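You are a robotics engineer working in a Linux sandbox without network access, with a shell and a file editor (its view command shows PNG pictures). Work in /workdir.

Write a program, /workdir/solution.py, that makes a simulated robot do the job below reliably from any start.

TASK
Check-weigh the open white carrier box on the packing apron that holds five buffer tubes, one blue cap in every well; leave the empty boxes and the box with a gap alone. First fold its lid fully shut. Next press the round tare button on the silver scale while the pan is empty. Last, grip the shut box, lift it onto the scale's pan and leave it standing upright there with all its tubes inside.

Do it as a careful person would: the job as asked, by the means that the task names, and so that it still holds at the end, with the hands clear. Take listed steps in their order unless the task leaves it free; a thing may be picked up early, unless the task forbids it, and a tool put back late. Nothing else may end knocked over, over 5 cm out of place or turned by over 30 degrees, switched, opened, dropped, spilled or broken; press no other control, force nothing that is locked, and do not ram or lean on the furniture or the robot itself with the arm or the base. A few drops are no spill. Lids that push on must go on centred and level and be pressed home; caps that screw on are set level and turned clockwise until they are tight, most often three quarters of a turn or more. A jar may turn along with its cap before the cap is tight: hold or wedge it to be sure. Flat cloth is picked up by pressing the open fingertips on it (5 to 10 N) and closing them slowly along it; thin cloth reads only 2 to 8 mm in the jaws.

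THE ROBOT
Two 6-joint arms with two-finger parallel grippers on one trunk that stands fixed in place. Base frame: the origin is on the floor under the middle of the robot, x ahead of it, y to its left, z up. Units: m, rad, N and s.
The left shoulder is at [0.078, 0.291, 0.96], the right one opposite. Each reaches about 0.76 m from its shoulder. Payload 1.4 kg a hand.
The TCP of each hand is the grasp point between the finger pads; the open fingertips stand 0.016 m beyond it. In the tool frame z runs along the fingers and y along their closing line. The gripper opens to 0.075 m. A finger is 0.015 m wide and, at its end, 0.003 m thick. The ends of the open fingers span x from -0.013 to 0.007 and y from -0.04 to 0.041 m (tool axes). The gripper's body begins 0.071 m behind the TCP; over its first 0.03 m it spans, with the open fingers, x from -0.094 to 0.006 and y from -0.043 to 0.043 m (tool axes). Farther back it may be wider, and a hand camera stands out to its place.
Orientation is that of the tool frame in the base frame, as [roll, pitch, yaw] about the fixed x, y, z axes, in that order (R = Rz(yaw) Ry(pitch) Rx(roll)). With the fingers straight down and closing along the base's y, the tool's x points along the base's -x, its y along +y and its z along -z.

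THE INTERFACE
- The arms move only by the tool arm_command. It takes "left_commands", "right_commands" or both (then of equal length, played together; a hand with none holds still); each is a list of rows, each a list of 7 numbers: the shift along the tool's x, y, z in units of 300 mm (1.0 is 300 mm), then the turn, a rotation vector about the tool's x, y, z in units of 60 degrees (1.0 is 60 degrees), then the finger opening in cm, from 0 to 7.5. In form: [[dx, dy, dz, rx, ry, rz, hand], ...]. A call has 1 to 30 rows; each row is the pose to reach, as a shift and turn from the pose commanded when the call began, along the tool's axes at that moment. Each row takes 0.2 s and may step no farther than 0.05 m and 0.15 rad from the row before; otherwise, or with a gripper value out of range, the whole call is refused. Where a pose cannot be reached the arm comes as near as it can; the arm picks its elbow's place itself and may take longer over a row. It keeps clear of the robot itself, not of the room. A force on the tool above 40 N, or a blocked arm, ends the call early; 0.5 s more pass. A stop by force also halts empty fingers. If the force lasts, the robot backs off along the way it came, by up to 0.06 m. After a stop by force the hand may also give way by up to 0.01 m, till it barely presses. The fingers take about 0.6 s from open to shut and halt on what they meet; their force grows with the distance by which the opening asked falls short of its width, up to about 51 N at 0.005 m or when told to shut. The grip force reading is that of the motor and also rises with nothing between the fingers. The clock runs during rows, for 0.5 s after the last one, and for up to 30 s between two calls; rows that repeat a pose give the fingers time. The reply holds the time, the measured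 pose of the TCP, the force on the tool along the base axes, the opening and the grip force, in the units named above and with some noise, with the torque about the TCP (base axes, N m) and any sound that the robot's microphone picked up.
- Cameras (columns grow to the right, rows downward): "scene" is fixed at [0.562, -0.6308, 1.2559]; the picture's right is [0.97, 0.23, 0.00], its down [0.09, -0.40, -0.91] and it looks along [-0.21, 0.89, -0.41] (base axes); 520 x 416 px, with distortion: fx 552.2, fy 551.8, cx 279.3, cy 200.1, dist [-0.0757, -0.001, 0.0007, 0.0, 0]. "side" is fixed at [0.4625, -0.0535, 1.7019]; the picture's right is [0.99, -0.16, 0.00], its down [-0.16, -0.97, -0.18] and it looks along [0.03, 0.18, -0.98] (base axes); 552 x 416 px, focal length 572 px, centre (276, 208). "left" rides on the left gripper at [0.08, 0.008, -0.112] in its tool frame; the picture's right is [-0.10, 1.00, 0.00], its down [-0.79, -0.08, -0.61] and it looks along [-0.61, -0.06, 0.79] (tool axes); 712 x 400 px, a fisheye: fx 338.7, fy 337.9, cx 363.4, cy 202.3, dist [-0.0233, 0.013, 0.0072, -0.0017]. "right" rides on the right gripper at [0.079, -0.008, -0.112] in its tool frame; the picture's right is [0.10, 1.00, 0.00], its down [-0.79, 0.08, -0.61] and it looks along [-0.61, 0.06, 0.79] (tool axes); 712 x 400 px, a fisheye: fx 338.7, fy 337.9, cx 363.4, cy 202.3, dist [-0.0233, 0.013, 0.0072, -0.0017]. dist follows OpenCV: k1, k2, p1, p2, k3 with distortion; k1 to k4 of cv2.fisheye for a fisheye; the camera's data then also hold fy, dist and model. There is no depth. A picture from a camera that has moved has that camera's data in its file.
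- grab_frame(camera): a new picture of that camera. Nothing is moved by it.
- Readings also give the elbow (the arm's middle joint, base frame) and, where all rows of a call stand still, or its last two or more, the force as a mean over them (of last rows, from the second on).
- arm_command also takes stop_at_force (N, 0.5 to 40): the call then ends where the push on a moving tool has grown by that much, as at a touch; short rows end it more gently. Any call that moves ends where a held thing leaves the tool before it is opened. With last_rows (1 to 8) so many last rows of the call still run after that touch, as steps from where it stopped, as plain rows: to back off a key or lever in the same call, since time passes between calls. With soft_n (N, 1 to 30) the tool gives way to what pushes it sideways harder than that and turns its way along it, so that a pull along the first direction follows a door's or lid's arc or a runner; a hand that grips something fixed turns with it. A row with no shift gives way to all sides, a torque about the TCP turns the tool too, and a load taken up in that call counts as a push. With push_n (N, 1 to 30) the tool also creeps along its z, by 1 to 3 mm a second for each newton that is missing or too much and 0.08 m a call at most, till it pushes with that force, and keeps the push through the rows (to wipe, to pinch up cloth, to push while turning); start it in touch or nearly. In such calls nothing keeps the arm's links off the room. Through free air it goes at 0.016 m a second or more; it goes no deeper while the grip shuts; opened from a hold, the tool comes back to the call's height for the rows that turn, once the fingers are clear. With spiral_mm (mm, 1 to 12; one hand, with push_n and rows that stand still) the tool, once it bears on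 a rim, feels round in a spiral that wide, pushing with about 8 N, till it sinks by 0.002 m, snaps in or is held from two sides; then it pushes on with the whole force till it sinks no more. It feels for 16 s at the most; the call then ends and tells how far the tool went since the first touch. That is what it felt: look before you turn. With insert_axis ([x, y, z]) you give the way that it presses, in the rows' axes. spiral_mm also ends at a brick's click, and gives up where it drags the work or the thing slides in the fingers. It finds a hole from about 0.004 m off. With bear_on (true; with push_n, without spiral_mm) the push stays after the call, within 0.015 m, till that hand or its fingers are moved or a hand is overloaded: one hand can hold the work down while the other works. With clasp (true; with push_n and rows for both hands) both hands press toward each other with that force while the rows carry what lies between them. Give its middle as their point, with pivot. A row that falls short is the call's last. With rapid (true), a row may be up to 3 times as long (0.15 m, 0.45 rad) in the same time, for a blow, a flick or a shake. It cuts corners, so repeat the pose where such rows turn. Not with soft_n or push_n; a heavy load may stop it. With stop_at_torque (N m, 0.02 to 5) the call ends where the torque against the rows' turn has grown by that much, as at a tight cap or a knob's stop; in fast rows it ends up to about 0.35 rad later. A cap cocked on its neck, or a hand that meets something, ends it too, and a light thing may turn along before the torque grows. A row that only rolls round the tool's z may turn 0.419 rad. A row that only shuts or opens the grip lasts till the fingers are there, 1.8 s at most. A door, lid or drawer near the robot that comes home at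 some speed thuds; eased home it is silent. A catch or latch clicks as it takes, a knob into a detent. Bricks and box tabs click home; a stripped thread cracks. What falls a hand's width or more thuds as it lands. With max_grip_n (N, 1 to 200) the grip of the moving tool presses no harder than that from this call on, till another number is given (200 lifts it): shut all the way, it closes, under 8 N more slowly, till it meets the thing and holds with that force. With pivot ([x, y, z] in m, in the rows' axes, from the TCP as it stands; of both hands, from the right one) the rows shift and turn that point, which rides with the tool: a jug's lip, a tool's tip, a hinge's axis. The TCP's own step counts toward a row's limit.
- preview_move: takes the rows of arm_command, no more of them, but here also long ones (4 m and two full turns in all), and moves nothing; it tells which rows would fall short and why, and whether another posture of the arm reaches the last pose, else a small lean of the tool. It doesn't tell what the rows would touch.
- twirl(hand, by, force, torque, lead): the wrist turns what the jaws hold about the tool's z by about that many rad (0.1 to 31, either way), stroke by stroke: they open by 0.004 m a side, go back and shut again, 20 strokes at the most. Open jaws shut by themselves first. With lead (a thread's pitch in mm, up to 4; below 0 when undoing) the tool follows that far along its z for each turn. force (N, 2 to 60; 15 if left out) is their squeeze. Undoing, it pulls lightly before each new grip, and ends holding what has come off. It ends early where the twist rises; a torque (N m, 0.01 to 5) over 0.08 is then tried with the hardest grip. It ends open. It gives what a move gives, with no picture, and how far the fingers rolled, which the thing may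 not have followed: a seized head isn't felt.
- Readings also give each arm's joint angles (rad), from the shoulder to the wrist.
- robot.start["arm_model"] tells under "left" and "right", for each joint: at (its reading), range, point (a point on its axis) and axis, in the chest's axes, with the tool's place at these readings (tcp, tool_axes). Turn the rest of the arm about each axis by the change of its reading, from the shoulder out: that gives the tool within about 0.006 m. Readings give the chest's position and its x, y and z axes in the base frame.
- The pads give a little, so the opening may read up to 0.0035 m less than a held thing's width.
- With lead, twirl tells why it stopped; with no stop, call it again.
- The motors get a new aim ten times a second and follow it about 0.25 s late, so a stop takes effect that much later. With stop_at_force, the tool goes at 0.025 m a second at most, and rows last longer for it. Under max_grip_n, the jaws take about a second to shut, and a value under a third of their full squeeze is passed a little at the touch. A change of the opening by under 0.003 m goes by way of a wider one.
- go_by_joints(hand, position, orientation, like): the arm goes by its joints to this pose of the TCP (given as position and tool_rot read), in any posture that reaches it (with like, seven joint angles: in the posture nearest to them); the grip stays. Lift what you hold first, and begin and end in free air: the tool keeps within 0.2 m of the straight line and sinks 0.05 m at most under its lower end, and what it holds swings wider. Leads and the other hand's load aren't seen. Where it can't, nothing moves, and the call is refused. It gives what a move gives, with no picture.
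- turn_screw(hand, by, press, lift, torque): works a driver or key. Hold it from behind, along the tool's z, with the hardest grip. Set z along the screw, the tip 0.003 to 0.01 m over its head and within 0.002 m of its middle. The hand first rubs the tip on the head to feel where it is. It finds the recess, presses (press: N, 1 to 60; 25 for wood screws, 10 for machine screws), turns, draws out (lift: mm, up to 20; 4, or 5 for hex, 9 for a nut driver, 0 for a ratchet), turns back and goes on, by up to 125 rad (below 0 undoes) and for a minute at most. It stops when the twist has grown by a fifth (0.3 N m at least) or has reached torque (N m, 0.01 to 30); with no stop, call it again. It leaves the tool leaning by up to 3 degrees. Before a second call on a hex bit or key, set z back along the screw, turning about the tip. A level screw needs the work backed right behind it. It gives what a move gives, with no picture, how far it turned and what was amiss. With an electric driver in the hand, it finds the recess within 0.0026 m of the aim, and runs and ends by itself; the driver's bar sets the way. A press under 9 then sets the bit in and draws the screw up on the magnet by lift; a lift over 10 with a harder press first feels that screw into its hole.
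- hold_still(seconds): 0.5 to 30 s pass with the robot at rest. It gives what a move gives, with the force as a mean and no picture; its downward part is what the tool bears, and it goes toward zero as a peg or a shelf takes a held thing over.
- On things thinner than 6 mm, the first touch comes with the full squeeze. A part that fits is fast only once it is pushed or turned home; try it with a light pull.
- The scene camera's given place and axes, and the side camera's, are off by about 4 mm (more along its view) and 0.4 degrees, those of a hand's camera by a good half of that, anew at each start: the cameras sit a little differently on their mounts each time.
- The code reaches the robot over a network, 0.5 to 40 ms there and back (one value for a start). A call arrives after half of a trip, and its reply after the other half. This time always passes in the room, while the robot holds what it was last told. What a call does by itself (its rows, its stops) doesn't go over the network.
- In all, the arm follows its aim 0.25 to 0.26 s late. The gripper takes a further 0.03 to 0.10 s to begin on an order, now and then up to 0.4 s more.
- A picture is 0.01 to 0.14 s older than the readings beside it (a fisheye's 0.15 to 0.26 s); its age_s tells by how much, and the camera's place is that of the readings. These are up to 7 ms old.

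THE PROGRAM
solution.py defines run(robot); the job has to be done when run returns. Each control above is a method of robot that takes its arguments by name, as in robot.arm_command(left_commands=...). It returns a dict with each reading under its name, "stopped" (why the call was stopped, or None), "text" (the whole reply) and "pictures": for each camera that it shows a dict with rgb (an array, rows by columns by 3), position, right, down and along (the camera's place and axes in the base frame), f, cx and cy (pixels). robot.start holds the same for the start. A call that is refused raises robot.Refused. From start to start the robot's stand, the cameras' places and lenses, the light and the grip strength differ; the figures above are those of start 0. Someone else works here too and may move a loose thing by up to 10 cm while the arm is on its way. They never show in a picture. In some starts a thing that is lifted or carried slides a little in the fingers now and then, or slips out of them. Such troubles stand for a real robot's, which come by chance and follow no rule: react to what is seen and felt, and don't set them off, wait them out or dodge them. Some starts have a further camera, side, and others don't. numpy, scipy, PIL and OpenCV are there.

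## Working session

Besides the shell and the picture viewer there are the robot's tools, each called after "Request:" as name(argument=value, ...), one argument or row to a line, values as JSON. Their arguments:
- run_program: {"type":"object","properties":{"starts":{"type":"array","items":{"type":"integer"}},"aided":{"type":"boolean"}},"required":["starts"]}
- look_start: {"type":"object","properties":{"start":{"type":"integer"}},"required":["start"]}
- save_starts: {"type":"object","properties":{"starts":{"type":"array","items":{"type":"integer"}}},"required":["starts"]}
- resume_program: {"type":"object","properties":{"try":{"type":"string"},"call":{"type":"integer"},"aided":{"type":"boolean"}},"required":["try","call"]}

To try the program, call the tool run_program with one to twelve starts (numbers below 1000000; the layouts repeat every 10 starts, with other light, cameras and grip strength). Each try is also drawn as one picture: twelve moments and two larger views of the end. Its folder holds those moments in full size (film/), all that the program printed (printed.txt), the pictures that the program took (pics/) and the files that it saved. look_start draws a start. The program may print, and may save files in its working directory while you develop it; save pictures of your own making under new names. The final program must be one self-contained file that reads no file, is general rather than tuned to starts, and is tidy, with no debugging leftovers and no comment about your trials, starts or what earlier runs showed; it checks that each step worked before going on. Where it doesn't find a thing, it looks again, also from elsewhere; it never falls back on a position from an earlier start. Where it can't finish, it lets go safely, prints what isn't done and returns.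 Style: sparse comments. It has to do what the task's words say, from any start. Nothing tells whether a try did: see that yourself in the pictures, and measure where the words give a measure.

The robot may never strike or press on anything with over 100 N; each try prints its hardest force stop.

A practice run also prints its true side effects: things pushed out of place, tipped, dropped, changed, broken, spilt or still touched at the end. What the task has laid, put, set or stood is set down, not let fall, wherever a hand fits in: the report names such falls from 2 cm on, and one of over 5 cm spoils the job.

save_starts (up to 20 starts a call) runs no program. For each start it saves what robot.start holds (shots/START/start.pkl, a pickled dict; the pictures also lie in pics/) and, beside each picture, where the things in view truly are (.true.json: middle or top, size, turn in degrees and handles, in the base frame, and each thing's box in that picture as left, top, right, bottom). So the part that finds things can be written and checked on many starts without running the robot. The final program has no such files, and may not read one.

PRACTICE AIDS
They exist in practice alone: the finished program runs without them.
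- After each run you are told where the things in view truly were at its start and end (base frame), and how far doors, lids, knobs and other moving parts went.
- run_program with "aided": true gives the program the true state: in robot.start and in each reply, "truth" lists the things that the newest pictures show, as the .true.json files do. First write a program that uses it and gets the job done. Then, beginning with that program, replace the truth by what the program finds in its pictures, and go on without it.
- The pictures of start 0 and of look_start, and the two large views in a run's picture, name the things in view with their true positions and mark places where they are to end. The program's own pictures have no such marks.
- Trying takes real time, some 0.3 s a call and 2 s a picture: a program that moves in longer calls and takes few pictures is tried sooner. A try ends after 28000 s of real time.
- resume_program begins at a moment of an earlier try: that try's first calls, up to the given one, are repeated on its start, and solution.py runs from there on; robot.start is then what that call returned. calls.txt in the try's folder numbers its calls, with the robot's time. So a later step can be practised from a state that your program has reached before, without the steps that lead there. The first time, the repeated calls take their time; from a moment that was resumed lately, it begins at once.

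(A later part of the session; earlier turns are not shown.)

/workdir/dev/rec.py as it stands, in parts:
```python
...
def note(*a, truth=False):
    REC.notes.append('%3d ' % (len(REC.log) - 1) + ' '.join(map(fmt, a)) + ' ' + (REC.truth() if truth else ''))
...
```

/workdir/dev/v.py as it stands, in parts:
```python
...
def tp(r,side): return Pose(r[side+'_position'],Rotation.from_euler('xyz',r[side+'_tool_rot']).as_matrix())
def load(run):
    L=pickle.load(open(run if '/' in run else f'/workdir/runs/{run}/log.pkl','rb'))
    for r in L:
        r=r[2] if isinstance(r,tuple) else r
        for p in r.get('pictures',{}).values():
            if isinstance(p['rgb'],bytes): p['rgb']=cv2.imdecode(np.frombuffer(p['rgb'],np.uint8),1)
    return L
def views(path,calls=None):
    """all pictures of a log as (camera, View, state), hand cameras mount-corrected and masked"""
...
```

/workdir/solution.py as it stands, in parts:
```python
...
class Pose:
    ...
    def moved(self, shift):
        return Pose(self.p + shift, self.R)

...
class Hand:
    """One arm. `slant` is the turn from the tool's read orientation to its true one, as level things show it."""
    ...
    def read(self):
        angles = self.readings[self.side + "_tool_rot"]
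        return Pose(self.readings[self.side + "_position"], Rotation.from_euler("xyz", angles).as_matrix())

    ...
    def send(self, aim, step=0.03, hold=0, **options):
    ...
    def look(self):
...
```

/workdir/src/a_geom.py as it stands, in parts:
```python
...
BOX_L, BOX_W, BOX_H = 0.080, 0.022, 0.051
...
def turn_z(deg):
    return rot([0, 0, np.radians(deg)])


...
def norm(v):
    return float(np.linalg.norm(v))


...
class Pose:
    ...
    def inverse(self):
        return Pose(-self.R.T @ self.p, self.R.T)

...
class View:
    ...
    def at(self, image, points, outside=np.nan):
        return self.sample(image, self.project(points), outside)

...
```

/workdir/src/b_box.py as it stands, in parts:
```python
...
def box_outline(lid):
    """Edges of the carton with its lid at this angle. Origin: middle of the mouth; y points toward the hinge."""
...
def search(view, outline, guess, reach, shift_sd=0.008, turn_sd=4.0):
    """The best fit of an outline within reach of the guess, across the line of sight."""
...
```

```bash
cd /workdir && cat dev/rec.py dev/v.py dev/data.py dev/show.py dev/e8.py && ls dev runs runs/012_start6 && ls /tmp/set_* ; df -h /workdir | tail -1
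```

```text
import pickle, traceback
class Rec:
    """dev only: records all calls"""
    def __init__(s, robot):
        s.r, s.start, s.log, s.Refused = robot, robot.start, [('start', {}, robot.start)], robot.Refused
        s.notes = []; s.b0 = None
    def __getattr__(s, n):
        f = getattr(s.r, n)
        def g(**kw):
            r = f(**kw); s.log.append((n, kw, r)); return r
        return g
    def truth(s):
        T = s.log[-1][2].get('truth') or []
        tubes = [np.array(x['centre']) for x in T if x['name'] == 'packed small tube']
        boxes = [x for x in T if x['name'] == 'carrier box']
        if not boxes: return ''
        ref = s.b0 if s.b0 is not None else (.5, .1, .845)
        b = min(boxes, key=lambda x: norm(np.subtract(x['centre'], ref))); s.b0 = b['centre']
        lids = [x for x in T if x['name'] == 'box lid' and norm(np.subtract(x['centre'], b['centre'])) < .06]
        return f"| lid {lids[0]['now'] if lids else '?'} {np.round(np.array(b['centre']) * 1e3).astype(int)} {b['yaw']:.0f} {b['tilt']}"
    def save(s):
        for _, _, r in s.log:
            for p in r.get('pictures', {}).values():
                if not isinstance(p['rgb'], bytes): p['rgb'] = cv2.imencode('.png', np.asarray(p['rgb']))[1].tobytes()
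        pickle.dump(s.log, open('log.pkl', 'wb')); open('notes.txt', 'w').write('\n'.join(s.notes) + '\n')
np.set_printoptions(precision=1, suppress=True, linewidth=170)
def fmt(x):
    if isinstance(x, Pose): return f'{np.round(x.p * 1e3).astype(int)}{np.round(np.degrees(rotvec(x.R))).astype(int)}'
    if isinstance(x, float): return f'{x:.2f}' if abs(x) < 1 else f'{x:.1f}'
    if isinstance(x, (list, tuple)): return '(' + ' '.join(map(fmt, x)) + ')'
    return str(x)
def note(*a, truth=False):
    REC.notes.append('%3d ' % (len(REC.log) - 1) + ' '.join(map(fmt, a)) + ' ' + (REC.truth() if truth else ''))
_run = run
def run(robot):
    global REC
    REC = Rec(robot)
    try: _run(REC)
    except Exception: note(traceback.format_exc()); raise
    finally: REC.save()
import sys,glob,pickle,time
import numpy as np
np.set_printoptions(precision=1,suppress=True,linewidth=170)
for _f in sorted(glob.glob('/workdir/src/[a-f]_*.py')): exec(compile(open(_f).read(),_f,'exec'))
def drawfit(view,f,**k): return draw(view,f.outline,f.pose,np.where(f.weight>0,f.support,-1),**k)
def draw(view,outline,pose,sup=None,size=200,k=2,centre=None):
    c=view.project(pose(outline.points).reshape(-1,3).mean(0) if centre is None else centre); o=np.round(c-size/2).astype(int)
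    M=np.float32([[k,0,-k*o[0]+(k-1)/2],[0,k,-k*o[1]+(k-1)/2]])
    im=cv2.warpAffine(view.rgb[...,::-1].astype(np.uint8),M,(size*k,size*k),flags=cv2.INTER_CUBIC)
    uv=(view.project(pose(outline.points))-o)*k+(k-1)/2
    for i,u in enumerate(uv):
        s=1 if sup is None else sup[i]
        if s<0: continue
        cv2.polylines(im,[(u*16).astype(np.int32)],False,(0,255*float(s),255*float(1-s)),1,cv2.LINE_AA,4)
    return im
def label(im,t):
    im=np.ascontiguousarray(im); cv2.putText(im,t,(3,14),0,.45,(0,0,0),3); cv2.putText(im,t,(3,14),0,.45,(0,255,255),1); return im
def sheet(ims,cols,out='/workdir/dev/s.png'):
    ims=ims+[ims[0]*0]*(-len(ims)%cols)
    cv2.imwrite(out,np.vstack([np.hstack(ims[i:i+cols]) for i in range(0,len(ims),cols)]))
def tp(r,side): return Pose(r[side+'_position'],Rotation.from_euler('xyz',r[side+'_tool_rot']).as_matrix())
def load(run):
    L=pickle.load(open(run if '/' in run else f'/workdir/runs/{run}/log.pkl','rb'))
    for r in L:
        r=r[2] if isinstance(r,tuple) else r
        for p in r.get('pictures',{}).values():
            if isinstance(p['rgb'],bytes): p['rgb']=cv2.imdecode(np.frombuffer(p['rgb'],np.uint8),1)
    return L
def views(path,calls=None):
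    """all pictures of a log as (camera, View, state), hand cameras mount-corrected and masked"""
    L=load(path); L=[x[2] if isinstance(x,tuple) else x for x in L]; st={}; out=[]; sh={'left':[],'right':[]}
    for k,r in enumerate(L):
        st={**st,**r}; st['call']=k
        for n,pic in r.get('pictures',{}).items():
            if calls is not None and k not in calls and not (n in sh and len(sh[n])<3): continue
            v=View(pic)
            if calls is None or k in calls: out.append((n,v,st))
            if n in sh and st[n+'_opening']>.07 and k and len(sh[n])<3:
                s=mount_shift(v,tp(st,n),st[n+'_opening'])
                if s is not None: sh[n].append(s)
    for n,v,st in out:
        if n in sh:
            T=tp(st,n)
            if sh[n]: v.eye=v.eye+T.R@np.median(sh[n],0)
            mask_gripper(v,T,st[n+'_opening'])
    return out
from v import *
import os
def truth_box(st,ref):
    T=st.get('truth') or []
    bs=[x for x in T if x['name']=='carrier box']
    if not bs: return None
    b=min(bs,key=lambda x:norm(np.subtract(x['centre'],ref)))
    if norm(np.subtract(b['centre'],ref))>.06: return None
    ls=[x for x in T if x['name']=='box lid' and norm(np.subtract(x['centre'],b['centre']))<.06]
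    return b,(ls[0]['now'] if ls else None)
def labelled(run):
    """(call, View, state, truth pose of mouth, lid, tilt)"""
    out=[]; ref=None
    for n,v,st in views(f'/workdir/runs/{run}/log.pkl'):
        if ref is None:
            bs=[x for x in st.get('truth',[]) if x['name']=='carrier box']; ref=min(bs,key=lambda x:x['centre'][0])['centre']
        if n not in('left','right') or st['call']==0: continue
        t=truth_box(st,ref)
        if t is None or t[1] is None: continue
        b,lid=t; ref=b['centre']
        out.append((st['call'],n,v,st,Pose(np.add(b['centre'],(0,0,.026)),turn_z(b['yaw'])),lid,b['tilt']))
    return out
def getset(pick=lambda run,c,score,lid,tilt:True,every=1):
    k=0
    for f in sorted(glob.glob('/tmp/set_*.pkl')):
        for run,c,d,T,op,P,s,l,t,Q in pickle.load(open(f,'rb')):
            if not pick(run,c,s,l,t): continue
            k+=1
            if k%every: continue
            d['rgb']=cv2.imdecode(d['rgb'],1); v=View(d); mask_gripper(v,Pose(**T),op)
            yield run,c,v,Pose(**P),s,l,t,Pose(**Q)
from v import *
# show.py cols u0 v0 w h k run:call,call ... : fixed window of pictures
cols,u0,v0,w,h=map(int,sys.argv[1:6]); k=float(sys.argv[6]); ims=[]
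for a in sys.argv[7:]:
    run,calls=a.split(':'); calls=[int(c) for c in calls.split(',')]
    L=load(run)
    for c in calls:
        for n,p in L[c][2]['pictures'].items():
            im=np.zeros((h,w,3),np.uint8); x=np.asarray(p['rgb'])[v0:v0+h,u0:u0+w,::-1]; im[:x.shape[0],:x.shape[1]]=x
            ims.append(label(cv2.resize(im,None,fx=k,fy=k,interpolation=cv2.INTER_CUBIC),f'{run}:{c}{n}'))
sheet(ims,cols)
def run(robot):
    hand = Hand(robot, 'left', dict(robot.start)); hand.grip = 0
    hand.aim = hand.read.moved((0, 0, .004))
    def log(tag):
        b = [x for x in hand.readings['truth'] if x['name'] == 'carrier box' and x['centre'][0] < .66][0]
        note(tag, hand.readings['t'], hand.read.p * 1e3, (np.array(b['centre']) - hand.read.p) * 1e3, b['tilt'], hand.opening * 1e3, hand.readings['left_finger_force'])
    try:
        log('0')
        for k in range(5):
            hand.send(hand.aim.moved((0, 0, .008)), step=.004); log('up')
        for k in range(16):
            hand.send(hand.aim.moved(np.array((-.02, -.015, 0)) * (1 if k % 4 < 2 else -1)), step=.008); log('side')
    except Setback as e:
        log(str(e))
dev:
a3.py
a3b.py
build.sh
crop.py
data.py
e1.py
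e2.py
e3.py
e4.py
e5.py
e6.py
e7.py
e8.py
kin.py
lag.py
lag2.py
lib0.py
lib1.py
m_scene_0.png
m_scene_1.png
m_side_0.png
m_side_1.png
mk.py
mont.py
ov.py
reach.py
reach2.py
rec.py
s.png
sheet.py
show.py
src_v1
summ.py
t1.py
t10.py
t11.py
t12.py
t13.py
t14.py
t15.py
t16.py
t2.py
t3.py
t4.py
t5.py
t6.py
t7.py
t8.py
t9.py
trace.py
v.py
z.png
zoom.py

runs:
002_start0
003_start0
003_start1
003_start2
003_start3
004_start1
004_start3
005_start0
006_start0
006_start1
007_start0
007_start1
007_start2
008_start0
008_start1
009_start0
009_start1
009_start2
010_start10
010_start3
010_start4
010_start5
010_start6
010_start7
010_start8
010_start9
011_start10
011_start11
011_start6
011_start7
012_start6

runs/012_start6:
calls.txt
film
film.png
log.pkl
notes.txt
printed.txt
solution.py
/tmp/set_009_start0.pkl
/tmp/set_009_start1.pkl
/tmp/set_009_start2.pkl
/tmp/set_010_start10.pkl
/tmp/set_010_start3.pkl
/tmp/set_010_start4.pkl
/tmp/set_010_start5.pkl
/tmp/set_010_start6.pkl
/tmp/set_010_start7.pkl
/tmp/set_010_start8.pkl
/tmp/set_010_start9.pkl
/dev/vda        252G  2.7G   79G   4% /
```

```bash
cd /workdir/dev && sed -n '/weigh/,$p' ../runs/011_start6/notes.txt | head -40; python - <<'E'
from v import *
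L=load('012_start6'); print([(i,x[0],list(x[2].get('pictures',{}))) for i,x in enumerate(L)])
E
```

```text
 99 weigh left 47 60 
102 scale 0.26 d [ 37.  -12.7  14.9] [ 2.4  0.3 -0.9] 
102 SETBACK the scale is not where it was 
106 scan? 0.00 0.11 [734  44 896][-1  9 35] | lid -0.0 [602 147 845] 0 0
109 scan? 0.00 0.63 [612 156 874][ 2 -1 -1] | lid -0.0 [602 147 845] 0 0
113 scale? (0.51 [561 -43 838][-2  0  3]) 
116 scale? (0.46 [574 -46 832][-1 -1  3]) 
119 scale? (0.33 [412 -25 868][-5  3  2]) 
122 scale? (0.60 [558 -39 838][-2  0  3]) 
123 weigh left 43 60 
126 scale 0.31 d [-35.1   5.5 -14.8] [ 0.4 -2.2 -4. ] 
126 SETBACK the scale is not where it was 
130 scan? 0.00 0.14 [715 154 888][  1   1 -11] | lid -0.0 [602 147 845] 0 0
133 scan? 0.00 0.63 [606 149 868][ 1  0 -2] | lid -0.0 [602 147 845] 0 0
137 scale? (0.58 [562 -38 840][0 0 4]) 
138 weigh left 47 60 
141 scale 0.31 d [-33.4   5.1 -14.2] [-1.7 -0.8 -5.3] 
141 SETBACK the scale is not where it was 
145 scan? 0.00 0.54 [606 145 861][-1  0 -2] | lid -0.0 [602 147 845] 0 0
149 scale? (0.57 [562 -37 840][0 0 4]) 
150 weigh left 47 60 
153 scale 0.34 d [-37.   -5.5 -33.1] [ 3.4 -8.6 -3. ] 
153 SETBACK the scale is not where it was 
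157 scan? 0.00 0.52 [605 148 861][ 0  0 -2] | lid -0.0 [602 147 845] 0 0
161 scale? (0.45 [558 -42 851][-3 -4  0]) 
164 scale? (0.53 [575 -40 833][ 1 -1  3]) 
165 weigh left 47 60 
168 scale 0.27 d [39.8 -3.  16.4] [0.9 1.4 2.5] 
168 SETBACK the scale is not where it was 
172 scan? 0.00 0.55 [606 148 860][ 1  0 -1] | lid -0.0 [602 147 845] 0 0
176 scale? (0.58 [560 -39 837][-1  0  4]) 
177 weigh left 47 60 
180 scale 0.64 d [-2.6 -3.9 -7. ] [-0.3  1.5 -5.9] 
183 box 0.63 lid 0.00 d [2.1 7.1 3.3] [-0.3 -0.9  0.7] | lid -0.0 [602 147 845] 0 0
186 box 0.56 lid 0.00 d [ 0.3 -0.3 -0.1] [-0.2  0.3 -0. ] | lid -0.0 [602 147 845] 0 0
189 box 0.54 lid 0.00 d [-0.4  0.1  0.1] [ 0.  -0.1 -0.1] | lid -0.0 [602 147 845] 0 0
192 box 0.76 lid 0.00 d [-0.7 -0.3  1.1] [ 0.4  0.  -0. ] | lid -0.0 [602 147 845] 0 0
197 gripped 21.6 11.8 
199 box 0.85 lid 0.00 d [ 1.  -2.3 -0.2] [ 0.3 -0.2  0. ] | lid -0.0 [602 147 846] 0 0
202 box 0.46 lid 0.00 d [ 3.5 -0.3 -7.6] [ 0.5 -2.  -0. ] | lid 0.8 [612 143 851] -1 6
[(0, 'start', []), (1, 'arm_command', []), (2, 'arm_command', []), (3, 'arm_command', []), (4, 'arm_command', []), (5, 'arm_command', []), (6, 'arm_command', []), (7, 'arm_command', []), (8, 'arm_command', []), (9, 'arm_command', []), (10, 'arm_command', []), (11, 'arm_command', []), (12, 'arm_command', []), (13, 'arm_command', []), (14, 'arm_command', []), (15, 'arm_command', []), (16, 'arm_command', []), (17, 'arm_command', []), (18, 'arm_command', []), (19, 'arm_command', []), (20, 'arm_command', []), (21, 'arm_command', [])]
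```

```bash
cd /workdir && cat > dev/e9.py <<'E'
def run(robot):
    hand = Hand(robot, 'left', dict(robot.start)); hand.grip = 0
    hand.aim = hand.read.moved((0, 0, .004))
    def log(tag):
        hand.look()
        T = REC.log[-1][2]['truth']
        b = [x for x in T if x['name'] == 'carrier box' and x['centre'][0] < .66]
        if b:
            b = b[0]
            note(tag, hand.readings['t'], hand.read.p * 1e3, (np.array(b['centre']) - hand.read.p) * 1e3, b['tilt'], hand.opening * 1e3, hand.readings['left_finger_force'])
    try:
        log('0')
        for k in range(4):
            hand.send(hand.aim.moved((0, 0, .010)), step=.004); log('up')
        for k in range(16):
            hand.send(hand.aim.moved(np.array((-.025, -.02, 0)) * (1 if k % 4 < 2 else -1)), step=.008); log('side')
    except Setback as e:
        log(str(e))
E
cat src/[a-g]_*.py dev/e9.py dev/rec.py > solution.py; python -m py_compile solution.py
```

```text
(no output)
```

Request:
resume_program(
  try="011_start6",
  call=197,
  aided=true,
)

```text
start 6: the program ran to its end; ended at 294 s after 62 calls; force stops 0; side effects: box is still touched; box/lid is still touched; picture: runs/013_start6/film.png
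truly, at the start (base frame, m): box lid middle [0.6, 0.167, 0.883], turned to 120.0 degrees (shut 0.0, open 115.0); check scale tare button middle [0.512, -0.095, 0.839], slid to -0.0 (shut 0.0, open 0.002); carrier box middle [0.6, 0.15, 0.845], turned 0.0 degrees; check scale pan top [0.588, -0.05, 0.838], turned -90.0 degrees; packed small tube middle [0.57, 0.15, 0.845], turned 0.0 degrees; packed small tube middle [0.585, 0.15, 0.845], turned 37.0 degrees; check scale middle [0.57, -0.05, 0.829], turned -90.0 degrees; packed small tube middle [0.6, 0.15, 0.845], turned 74.0 degrees; packed small tube middle [0.615, 0.15, 0.845], turned 111.0 degrees; packed small tube middle [0.63, 0.15, 0.845], turned 148.0 degrees
truly, at the end (base frame, m): box lid middle [0.602, 0.14, 0.907], turned to 0.0 degrees (shut 0.0, open 115.0); check scale tare button middle [0.512, -0.095, 0.839], slid to -0.0 (shut 0.0, open 0.002); carrier box middle [0.603, 0.142, 0.882], turned 0.0 degrees; check scale pan top [0.588, -0.05, 0.838], turned -90.0 degrees; carrier box middle [0.735, 0.195, 0.845], turned -82.0 degrees; box lid middle [0.752, 0.197, 0.883], turned to 120.0 degrees (shut 0.0, open 115.0); carrier box middle [0.75, 0.05, 0.851], turned -90.0 degrees; loose small tube middle [0.69, -0.002, 0.826], turned 1.0 degrees; box lid middle [0.767, 0.05, 0.889], turned to 120.0 degrees (shut 0.0, open 115.0); check scale middle [0.57, -0.05, 0.829], turned -90.0 degrees; packed small tube middle [0.812, 0.15, 0.845], turned 52.0 degrees; packed small tube middle [0.813, 0.165, 0.845], turned 15.0 degrees; carrier box middle [0.815, 0.18, 0.845], turned -96.0 degrees; packed small tube middle [0.817, 0.195, 0.845], turned -59.0 degrees; box lid middle [0.832, 0.178, 0.883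], turned to 120.0 degrees (shut 0.0, open 115.0); packed small tube middle [0.818, 0.21, 0.845], turned -96.0 degrees
truly, parts that move: box lid turns from 0 (shut) to 115 (open) degrees: 120 at the start, 120 to 120 on the way, 120 at the end; check scale tare button slides from 0 (shut) to 2 (open) mm: -0 at the start, -0 to -0 on the way, -0 at the end; box lid turns from 0 (shut) to 115 (open) degrees: -0 at the start, -0 to -0 on the way, -0 at the end; box lid turns from 0 (shut) to 115 (open) degrees: 120 at the start, 120 to 120 on the way, 120 at the end; box lid turns from 0 (shut) to 115 (open) degrees: 120 at the start, 120 to 120 on the way, 120 at the end; top drawer slides from 0 (shut) to 340 (open) mm: 0 at the start, 0 to 0 on the way, 0 at the end; box lid turns from 0 (shut) to 115 (open) degrees: -0 at the start, -0 to -0 on the way, -0 at the end; box lid turns from 0 (shut) to 115 (open) degrees: -0 at the start, -0 to -0 on the way, -0 at the end
```

```bash
cd /workdir/dev && cat ../runs/013_start6/notes.txt; python show.py 4 230 120 270 270 1.4 013_start6:2,5,8,11,14,26,44,62
```

```text
  2 0 242.9 [610.4 149.5 850.9] [-8.4 -2.5 -4.9] 0 21.6 12.3 
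  5 up 245.2 [607.3 150.4 852.6] [-9.3 -2.4 -5.6] 1 21.6 10.7 
  8 up 247.4 [608.  150.2 863.7] [ -5.   -2.2 -17.7] 0 21.6 11.7 
 11 up 249.6 [607.8 150.1 872.1] [ -5.8  -2.1 -18.1] 0 21.6 11.9 
 14 up 251.8 [608.  150.3 883.5] [ -6.   -2.3 -18.5] 0 21.6 11.7 
 17 side 254.4 [583.9 128.7 888.5] [ -5.9  -3.7 -18.5] 0 21.6 11.7 
 20 side 257.0 [558.4 108.4 887.4] [ -5.4  -4.4 -18.4] 0 21.6 11.6 
 23 side 259.6 [583.5 127.9 898.7] [ -6.5  -5.9 -17.7] 2 21.6 11.5 
 26 side 262.2 [609.  148.3 898.8] [ -6.   -4.3 -17.8] 2 21.6 11.6 
 29 side 264.9 [583.6 129.9 887.2] [ -5.6  -2.9 -18.2] 0 21.6 12.2 
 32 side 267.6 [559.7 109.8 888.1] [ -5.7  -3.8 -18.1] 0 21.6 11.9 
 35 side 270.2 [582.7 129.2 896.4] [ -5.7  -6.2 -17.4] 1 21.6 12.0 
 38 side 272.8 [608.2 148.1 898.2] [ -6.2  -5.1 -17.2] 2 21.6 12.0 
 41 side 275.4 [584.3 128.9 888.2] [ -5.3  -3.9 -18.2] 0 21.6 12.0 
 44 side 278.0 [559.8 108.5 887.6] [ -5.8  -4.5 -18.6] 0 21.6 12.5 
 47 side 280.6 [583.5 128.6 898.4] [ -6.5  -5.6 -17.4] 2 21.6 11.7 
 50 side 283.2 [608.2 148.2 898.4] [ -6.2  -5.2 -17.4] 2 21.6 11.8 
 53 side 285.9 [584.7 130.2 888.5] [ -5.7  -3.2 -18.5] 0 21.8 12.2 
 56 side 288.5 [559.  109.3 888.4] [ -6.   -4.3 -18.4] 0 21.8 12.4 
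 59 side 291.1 [583.6 128.6 897.3] [ -5.6  -5.6 -17.3] 2 21.8 12.4 
 62 side 293.7 [608.7 147.4 899.1] [ -5.7  -5.4 -17.1] 2 21.8 11.7 
```

View /workdir/dev/s.png

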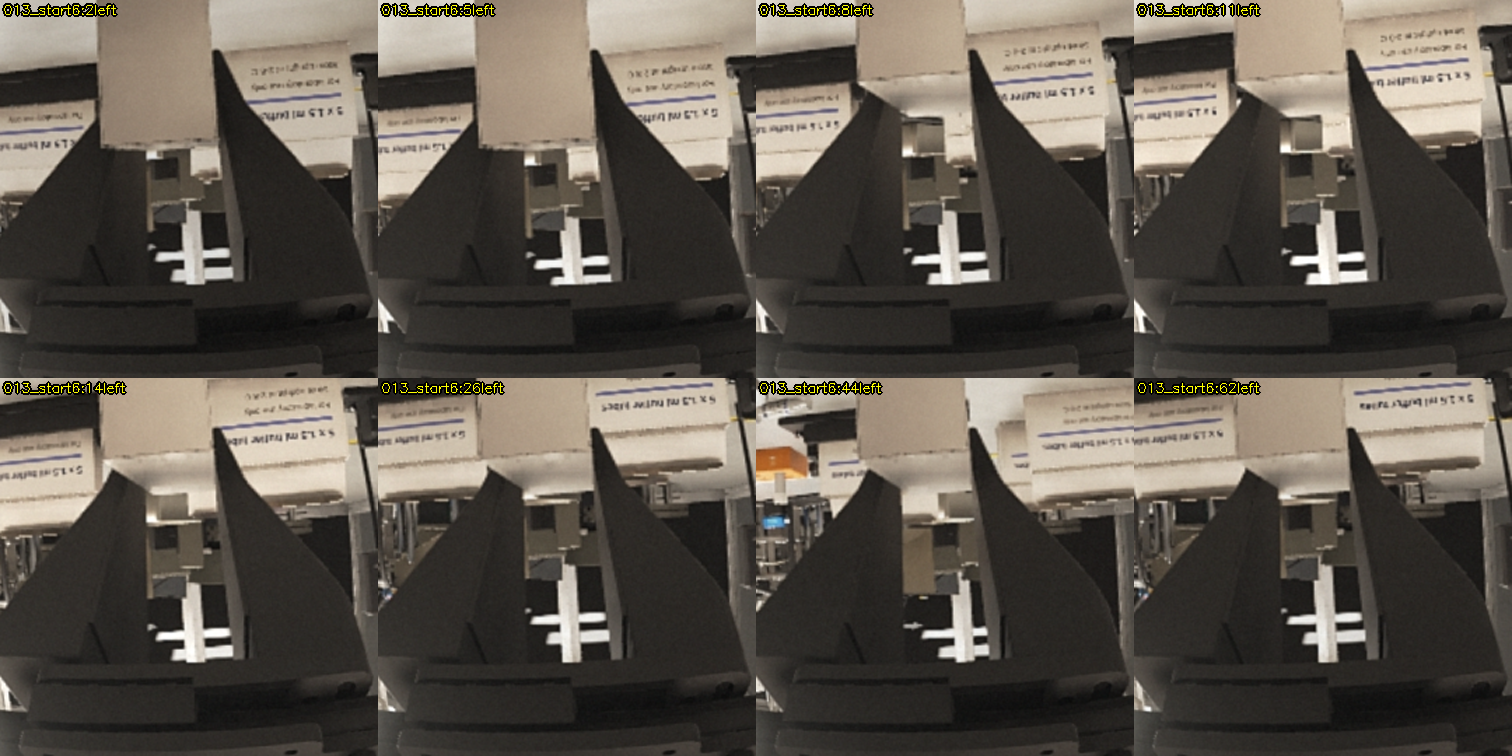

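```bash
cd /workdir/dev && python show.py 3 180 0 360 320 1.3 013_start6:2,14,44 011_start6:199,202,205; sed -n '/gripped/,$p' ../runs/011_start6/notes.txt
```

```text
197 gripped 21.6 11.8 
199 box 0.85 lid 0.00 d [ 1.  -2.3 -0.2] [ 0.3 -0.2  0. ] | lid -0.0 [602 147 846] 0 0
202 box 0.46 lid 0.00 d [ 3.5 -0.3 -7.6] [ 0.5 -2.  -0. ] | lid 0.8 [612 143 851] -1 6
202 held 21.0 [-4.4 -0.5 -2.3] 
205 box 0.54 lid 0.00 d [0.6 0.1 0.3] [-0.3 -0.  -0. ] | lid 0.9 [598  79 859] -21 4
205 held 21.0 [-5.  -0.4 -2.1] 
208 box 0.31 lid 0.00 d [ 1.8 11.3  1.6] [-0.2  2.7  0.1] | lid 52.3 [603  32 860] -41 50
208 held 21.0 [-6.9 10.8 -2.3] 
209 SETBACK the left hand was stopped: stopped in row 6 (left hand): the held thing left the tool; the commanded pose is now the measured one 
```

View /workdir/dev/s.png

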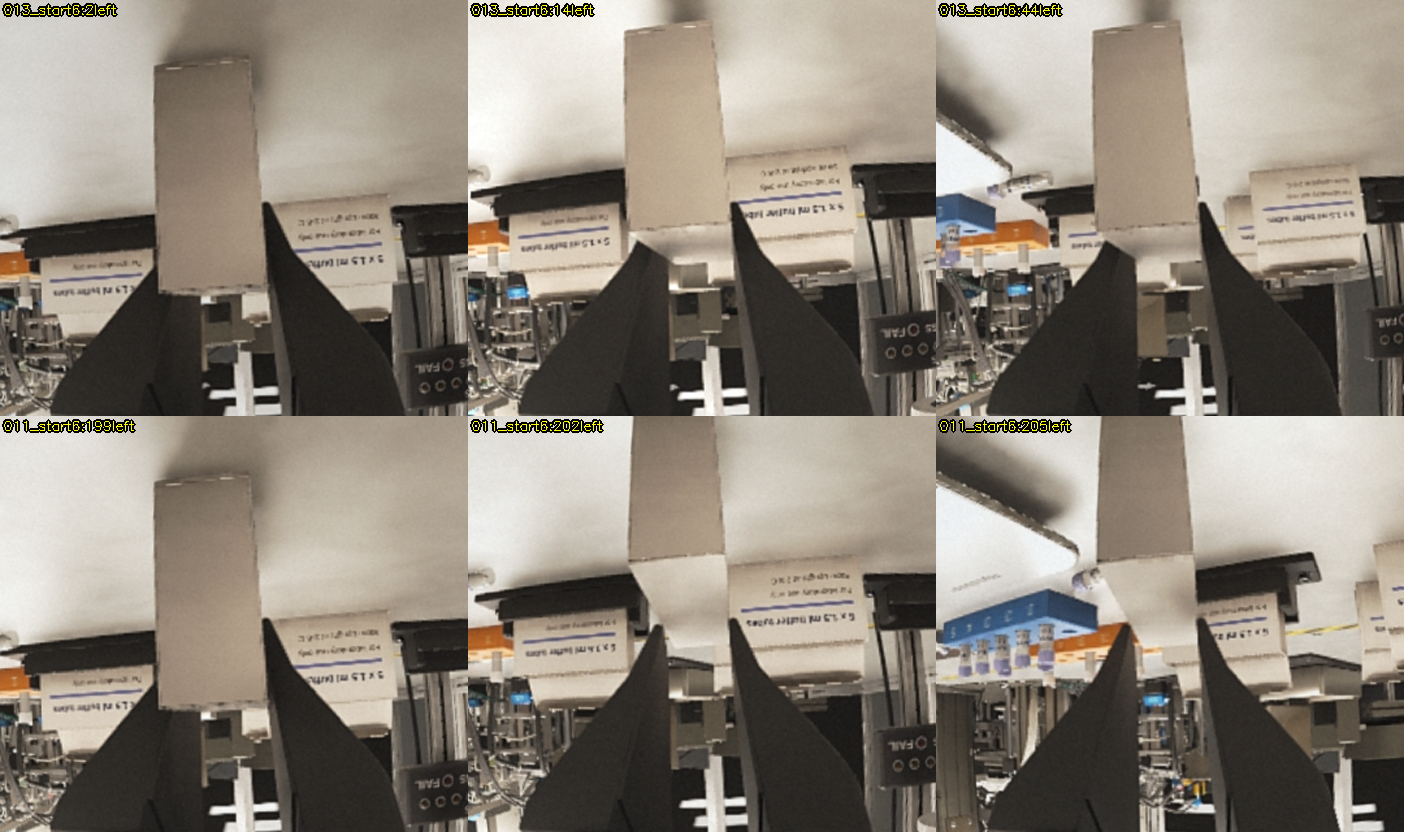

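```bash
cd /workdir/dev && python - <<'E'
from v import *
np.set_printoptions(precision=2)
L=load('011_start6'); print(L[0][2]['arm_model']['left']['range'])
for c in (100,124,139,151,166,178,181,184,193):
    r=L[c][2]; print(c,L[c][0],r['left_position'],np.array(r['left_joint angles']),[k for k in r if 'reach' in k])
for run in ('011_start7','011_start10','011_start11'):
    L=load(run); N=open(f'../runs/{run}/notes.txt').read().split('\n')
    k=max(i for i,l in enumerate(N) if 'weigh' in l)
    print(run)
    for l in N[k:]:
        if l[:3].strip().isdigit():
            c=int(l[:3]); q=[L[j][2]['left_joint angles'] for j in range(c,c-4,-1) if 'left_joint angles' in L[j][2]][0]
            print(l[:120],np.array(q)[[0,1,3,4,5,6]] if ('scale' in l or 'held' in l) else '')
E
```

```text
[[-2.58309, 3.01942], [-1.53589, 2.05949], [0.0, 0.0], [0.03491, 3.05433], [-1.53589, 1.53589], [0.03491, 3.10669], [-2.05949, 2.05949]]
100 arm_command [0.5053, 0.0605, 0.9615] [ 0.47  1.05  0.    0.3   1.49  1.41 -0.33] ['left hand out of reach, approached as far as the arm can']
124 arm_command [0.5092, 0.0537, 0.9635] [ 0.49  1.05  0.    0.28  1.48  1.43 -0.39] ['left hand out of reach, approached as far as the arm can']
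139 arm_command [0.5033, 0.0607, 0.9781] [ 0.49  1.02  0.    0.29  1.51  1.46 -0.33] ['left hand out of reach, approached as far as the arm can']
151 arm_command [0.5071, 0.0569, 0.9728] [ 0.48  1.03  0.    0.29  1.49  1.43 -0.36] ['left hand out of reach, approached as far as the arm can']
166 arm_command [0.5108, 0.0578, 0.9584] [ 0.48  1.04  0.    0.32  1.46  1.44 -0.34] ['left hand out of reach, approached as far as the arm can']
178 arm_command [0.5044, 0.0568, 0.9694] [ 0.49  1.04  0.    0.28  1.5   1.45 -0.36] ['left hand out of reach, approached as far as the arm can']
181 arm_command [0.5551, 0.1449, 0.9258] [0.37 0.51 0.   1.53 0.38 1.83 0.22] []
184 arm_command [0.6073, 0.148, 0.9034] [0.33 0.69 0.   1.34 0.34 1.81 0.2 ] []
193 arm_command [0.6122, 0.1502, 0.8469] [0.32 0.79 0.   1.42 0.18 1.81 0.19] []
011_start7
105 weigh right 39 60  
108 scale 0.76 d [-1.8 -3.4  2.4] [ 0.1  1.3 -0.1]  [ 0.18 -0.17  1.77  1.24  1.53  0.19]
111 box 0.74 lid 0.00 d [  6.4  19.4 -10.9] [ 2.6 -1.8 -5.3] | lid -0.0 [553  49 845] 0 0 
114 box 0.65 lid 0.00 d [1.4 1.9 0.1] [-0.4 -0.2 -0.7] | lid -0.0 [553  49 845] 0 0 
117 box 0.70 lid 2.1 d [ 0.5  1.  -0.3] [ 0.1 -0.2 -0. ] | lid -0.0 [553  49 845] 0 0 
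120 box 0.57 lid 2.1 d [0.1 0.6 0.4] [ 0.  -0.8 -0.2] | lid -0.0 [553  49 845] 0 0 
122 gripped 21.3 12.5  
124 box 0.52 lid 2.1 d [ 1.8 -0.  -0.7] [-0.4 -0.6  1.2] | lid -0.0 [553  47 846] 0 0 
127 box 0.46 lid 2.1 d [ 0.8 -0.4 -1.2] [ 0.1  2.1 -0.2] | lid -0.0 [552  49 871] 0 1 
127 held 21.3 [-16.9   1.5 -15.1]  [ 0.18 -0.17  1.77  1.24  1.53  0.19]
130 box 0.49 lid 2.1 d [-0.5 -0.6  0.6] [-0.1  0.6  0.1] | lid -0.0 [547 -22 868] 19 0 
130 held 21.3 [-17.1   1.3 -17.4]  [ 0.18 -0.17  1.77  1.24  1.53  0.19]
133 box 0.54 lid 2.1 d [ 0.1 -0.6 -0.5] [-0.   2.8  0.3] | lid -0.0 [546 -91 874] 39 1 
133 held 21.3 [-16.8   1.2 -16.2]  [ 0.18 -0.17  1.77  1.24  1.53  0.19]
136 box 0.52 lid 2.1 d [-1.3 -2.  -0.1] [ 0.1  2.1 -0.2] | lid -0.0 [ 544 -159  880] 58 3 
136 held 21.3 [-16.   -0.2 -17.3]  [ 0.18 -0.17  1.77  1.24  1.53  0.19]
138 scale 0.62 d [-5.   4.6  3.5] [-1.9  1.5  0.6]  [ 0.18 -0.17  1.77  1.24  1.53  0.19]
141 scale 0.70 d [-0.  -0.3  1.9] [-0.3  1.1  0.2]  [ 0.18 -0.17  1.77  1.24  1.53  0.19]
142 down [-1.5 -0.6  3.8] [ 1.6  1.1 -2. ]  
144 box 0.57 lid 2.1 d [-0.7 -0.9 -0.3] [-0.1  1.2  0.2] | lid -0.0 [ 539 -154  868] 59 2 
144 held 21.3 [-16.4   0.9 -16.8]  [ 0.18 -0.17  1.77  1.24  1.53  0.19]
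145 down [-0.3  0.2  0.3] [-1.8  0.3 -7.2]  
146 down [ 1.4 -0.3 -0.2] [ -4.    0.3 -11.1]  
148  | lid -0.0 [ 542 -153  864] 59 1 
154 box 0.84 lid 0.00 d [-9.3 -9.6  4.6] [-1.2  0.3 -1.3] | lid -0.0 [ 542 -153  863] 60 0 
154 scale 0.70 d [ 3.5 -5.  -1.6] [-0.2 -0.9 -0.8]  [ 0.18 -0.17  1.77  1.24  1.53  0.19]
154 check [ 2.9 -2.9  0. ] 5.2 0.68  
011_start10
117 weigh left 51 60  
120 scale 0.50 d [  1.7 -11.4   5.4] [ 0.1  1.3 -1.6]  [ 0.48  1.07  0.29  1.38  1.37 -0.47]
123 box 0.77 lid 0.01 d [ 7.2 10.1  9.1] [ 1.2 -1.1  1. ] | lid -0.0 [604 150 845] 0 0 
126 box 0.73 lid 0.00 d [-1.9  2.1  0.8] [1.1 0.3 0. ] | lid -0.0 [604 150 845] 0 0 
129 box 0.61 lid 0.00 d [ 1.1 -1.1 -0.6] [-0.5 -0.1 -0.5] | lid -0.0 [604 150 845] 0 0 
132 box 0.75 lid 0.00 d [-0.7 -1.2  0.3] [-0.4 -0.2 -0.6] | lid -0.0 [604 150 845] 0 0 
137 gripped 21.5 12.0  
139 box 0.51 lid 0.00 d [ 0.1  0.1 -0.2] [-0.  -0.   0.4] | lid -0.0 [604 148 846] -1 1 
142 box 0.48 lid 0.00 d [-1.6  0.   0.6] [ 0.   0.2 -0. ] | lid -0.0 [604 148 870] -1 1 
142 held 21.5 [-11.8   1.1 -13.1]  [0.34 0.64 1.6  0.   1.83 0.16]
145 box 0.62 lid 0.00 d [ 0.8 -0.1  0.4] [0.1 0.4 0.1] | lid -0.0 [597  79 871] -22 2 
145 held 21.5 [-13.2   1.  -11.1]  [ 0.41  0.68  1.52  0.01  1.6  -0.02]
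148 box 0.55 lid 0.00 d [ 3.6 -0.5 -5.3] [ 0.1  1.2 -0. ] | lid 0.0 [596  11 874] -42 2 
148 held 21.5 [-10.5   0.6  -5.3]  [ 0.47  0.8   1.3   0.14  1.37 -0.21]
151 box 0.53 lid 0.00 d [-0.7 -0.1  6.6] [-0.1  0.5  0. ] | lid 0.0 [590 -53 880] -62 2 
151 held 21.5 [-15.3   0.5  -9.9]  [ 0.52  1.    0.88  0.41  1.14 -0.41]
153 scale 0.65 d [-4.5  1.9  2.2] [-2.3 -0.6  0.2]  [ 0.52  1.    0.88  0.41  1.14 -0.41]
157 scale 0.64 d [2.3 3.1 1.6] [-0.  -0.1  0.7]  [ 0.5   0.94  1.06  0.26  1.11 -0.39]
159 down [-0.2  0.5  3. ] [ 1.8  4.1 -6.4]  
161 box 0.69 lid 0.00 d [-0.2 -0.3 -2.5] [-0.  -0.3  0.1] | lid -0.0 [587 -47 866] -61 3 
161 held 21.5 [-13.2   0.2  -8.6]  [ 0.5   0.94  1.09  0.22  1.12 -0.39]
162 down [ 0.7 -0.1  2.2] [ 0.6  3.5 -9.5]  
163 down [ 1.1 -1.   1.6] [ -0.9   4.3 -15. ]  
165  | lid 0.0 [590 -48 866] -61 3 
171 box 0.56 lid 0.00 d [19.7  5.7 14. ] [ 1.1 -3.9 -1. ] | lid 0.0 [591 -49 863] -61 0 
171 scale 0.59 d [ 11.5 -12.8  13.5] [-1.7 -1.7 -0.6]  [ 0.49  1.08  0.34  1.15  1.26 -0.51]
171 check [ 4.6 -2.7  0. ] -0.54 1.7  
011_start11
 99 weigh right 43 60  
102 scale 0.74 d [ 4.8 -5.4  0.3] [-1.7 -2.2 -0.6]  [0.25 0.03 1.57 1.46 1.66 0.24]
105 box 0.58 lid 0.00 d [-3.8 -4.5 10.8] [ 0.9 -0.7  1. ] | lid -0.0 [551  51 845] 0 0 
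108 box 0.60 lid 0.00 d [ 1.3 -1.4  0.1] [-0.3  0.  -0.3] | lid -0.0 [551  51 845] 0 0 
111 box 0.57 lid 0.00 d [ 0.5  0.6 -0.4] [-0.1 -0.1  0.1] | lid -0.0 [551  51 845] 0 0 
114 box 0.78 lid 0.00 d [0.3 0.3 0.3] [ 0.   0.1 -0.3] | lid -0.0 [551  51 845] 0 0 
119 gripped 21.4 11.8  
121 box 0.57 lid 0.00 d [0.3 2.4 0.3] [ 0.7 -0.3  0.5] | lid -0.0 [550  52 846] 0 1 
124 box 0.47 lid 0.00 d [-0.1 -0.1  9.8] [-0.2 -0.3  0. ] | lid -0.0 [549  50 866] 0 3 
124 held 21.4 [-19.1   1.5 -20.1]  [0.25 0.03 1.57 1.46 1.66 0.24]
127 box 0.54 lid 0.00 d [  1.3  -0.4 -13.2] [-0.4  1.9  0.4] | lid 0.0 [546 -18 857] 20 3 
127 held 21.4 [-11.2   1.2  -9.5]  [0.25 0.03 1.57 1.46 1.66 0.24]
130 box 0.59 lid 0.00 d [-1.2 -0.5 -1.3] [ 0.2 -2.3  0.3] | lid 0.0 [542 -86 874] 39 5 
130 held 21.4 [-9.4  0.7 -9.3]  [0.25 0.03 1.57 1.46 1.66 0.24]
133 box 0.61 lid 0.00 d [-1.7 -0.6 -0.6] [ 0.1 -2.2  0.1] | lid 0.0 [ 540 -154  877] 59 6 
133 held 21.4 [ -9.6   0.6 -10.2]  [0.25 0.03 1.57 1.46 1.66 0.24]
135 scale 0.70 d [-0.2 -0.4  1.6] [-0.5  1.1  0.2]  [0.25 0.03 1.57 1.46 1.66 0.24]
137 scale 0.70 d [-0.1  0.1 -0. ] [-0.1 -0.1 -0. ]  [0.25 0.03 1.57 1.46 1.66 0.24]
138 down [-1.4 -0.4  3. ] [ 1.7 -0.1 -1.3]  
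140 box 0.64 lid 0.00 d [ 2.3  0.2 -5.9] [-0.4  3.2  0.4] | lid -0.0 [ 538 -155  867] 59 5 
140 held 21.4 [-8.7  1.4 -3.6]  [0.25 0.03 1.57 1.46 1.66 0.24]
141 down [ 0.4 -0.1 -0.8] [-0.1 -0.8  6.5]  
142 down [ 0.9  1.  -2.4] [-1.8 -2.   1. ]  
144  | lid -0.0 [ 540 -154  867] 58 6 
150 box 0.70 lid 0.00 d [-9.  -1.4  7.9] [ 0.8  1.2 -1.3] | lid -0.0 [ 541 -152  863] 58 0 
150 scale 0.71 d [-0.5 -1.2  3.2] [ 0.2  1.2 -0.2]  [0.25 0.03 1.57 1.46 1.66 0.24]
150 check [-1.  -1.7  0. ] 6.0 0.81  
```

```bash
cd /workdir/dev && cat > t17.py <<'E'
from v import *
import re
def strip(view,box):
    ys,zs=np.meshgrid(np.linspace(-.006,.006,25),np.arange(-.065,.02,.0003))
    end=np.sign(box.inverse()(view.eye)[0])*BOX_L/2
    P=box(np.stack([np.full_like(ys,end),ys,zs],-1))
    return zs[:,0],view.at(view.gray,P)
out=[]
for run in ['009_start0','009_start1','009_start2','010_start3','010_start4','010_start5','010_start7','010_start8','010_start9','011_start6','011_start7','011_start10','011_start11']:
    V=[(n,v,st) for n,v,st in views(f'/workdir/runs/{run}/log.pkl') if n in('left','right') and .018<st[n+'_opening']<.024]
    if not V: continue
    n,v,st=V[0]; T=tp(st,n)
    b=min((x for x in st['truth'] if x['name']=='carrier box'),key=lambda x:x['centre'][0])
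    f=search(v,box_outline(0),Pose(np.add(b['centre'],(0,0,.026)),turn_z(b['yaw'])),.012,.008,4)
    held=T.inverse()*f.pose
    for n,v,st in V:
        T=tp(st,n); z,g=strip(v,T*held)
        bs=[x for x in st['truth'] if x['name']=='carrier box']; b=min(bs,key=lambda x:norm(x['centre']-T.p))
        out.append((run,st['call'],z,g,(b['centre'][2]-T.p[2])*1e3))
    if run=='011_start6':
        for n,v,st in views('/workdir/runs/013_start6/log.pkl'):
            if n!='left' or st['call']==0 or st['call']>30: continue
            T=tp(st,n); v.eye=v.eye+T.R@(tp(V[0][2],n).R.T@(V[0][1].eye-np.array(V[0][1].data['position'])))
            z,g=strip(v,T*held); out.append(('013',st['call'],z,g,0))
pickle.dump(out,open('/tmp/strips.pkl','wb'))
ims=[]
for run,c,z,g,dz in out:
    im=np.clip(np.exp(np.nan_to_num(g))-25,0,255).astype(np.uint8)[::-1]
    ims.append(np.pad(cv2.resize(im,(14,im.shape[0]*2)),((0,0),(0,2))))
cv2.imwrite('s.png',np.hstack(ims)); print([(r,c) for r,c,*_ in out])
E
python t17.py
```

```text
[('009_start0', 114), ('009_start0', 117), ('009_start0', 120), ('009_start0', 123), ('009_start0', 125), ('009_start0', 128), ('009_start0', 130), ('009_start0', 133), ('009_start0', 136), ('009_start0', 139), ('009_start0', 142), ('009_start1', 119), ('009_start1', 122), ('009_start1', 125), ('009_start1', 128), ('009_start1', 130), ('009_start1', 133), ('009_start1', 135), ('009_start1', 138), ('009_start1', 141), ('009_start1', 144), ('009_start1', 147), ('009_start2', 110), ('009_start2', 113), ('009_start2', 116), ('009_start2', 119), ('009_start2', 121), ('009_start2', 124), ('009_start2', 126), ('009_start2', 129), ('009_start2', 132), ('009_start2', 135), ('009_start2', 138), ('010_start3', 111), ('010_start3', 114), ('010_start3', 117), ('010_start3', 120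), ('010_start3', 122), ('010_start3', 125), ('010_start3', 127), ('010_start3', 130), ('010_start3', 133), ('010_start3', 136), ('010_start3', 139), ('010_start4', 129), ('010_start4', 132), ('010_start4', 135), ('010_start4', 138), ('010_start4', 140), ('010_start4', 143), ('010_start4', 145), ('010_start4', 148), ('010_start4', 151), ('010_start4', 154), ('010_start4', 157), ('010_start5', 108), ('010_start5', 111), ('010_start5', 114), ('010_start5', 117), ('010_start5', 119), ('010_start5', 122), ('010_start5', 124), ('010_start5', 127), ('010_start5', 130), ('010_start5', 133), ('010_start5', 136), ('010_start7', 106), ('010_start7', 109), ('010_start7', 112), ('010_start7', 115), ('010_start7', 117), ('010_start8', 112), ('010_start8', 115), ('010_start8', 118), ('010_start8', 121), ('010_start8', 123), ('010_start8', 126), ('010_start8', 128), ('010_start8', 131), ('010_start8', 134), ('010_start8', 137), ('010_start8', 140), ('010_start9', 108), ('010_start9', 111), ('010_start9', 114), ('010_start9', 117), ('010_start9', 119), ('010_start9', 122), ('010_start9', 124), ('010_start9', 127), ('010_start9', 130), ('010_start9', 133), ('010_start9', 136), ('011_start6', 199), ('011_start6', 202), ('011_start6', 205), ('011_start6', 208), ('013', 2), ('013', 5), ('013', 8), ('013', 11), ('013', 14), ('013', 17), ('013', 20), ('013', 23), ('013', 26), ('013', 29), ('011_start7', 124), ('011_start7', 127), ('011_start7', 130), ('011_start7', 133), ('011_start7', 136), ('011_start7', 138), ('011_start7', 141), ('011_start7', 144), ('011_start7', 148), ('011_start10', 139), ('011_start10', 142), ('011_start10', 145), ('011_start10', 148), ('011_start10', 151), ('011_start10', 153), ('011_start10', 157), ('011_start10', 161), ('011_start10', 165), ('011_start11', 121), ('011_start11',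 124), ('011_start11', 127), ('011_start11', 130), ('011_start11', 133), ('011_start11', 135), ('011_start11', 137), ('011_start11', 140), ('011_start11', 144)]
```

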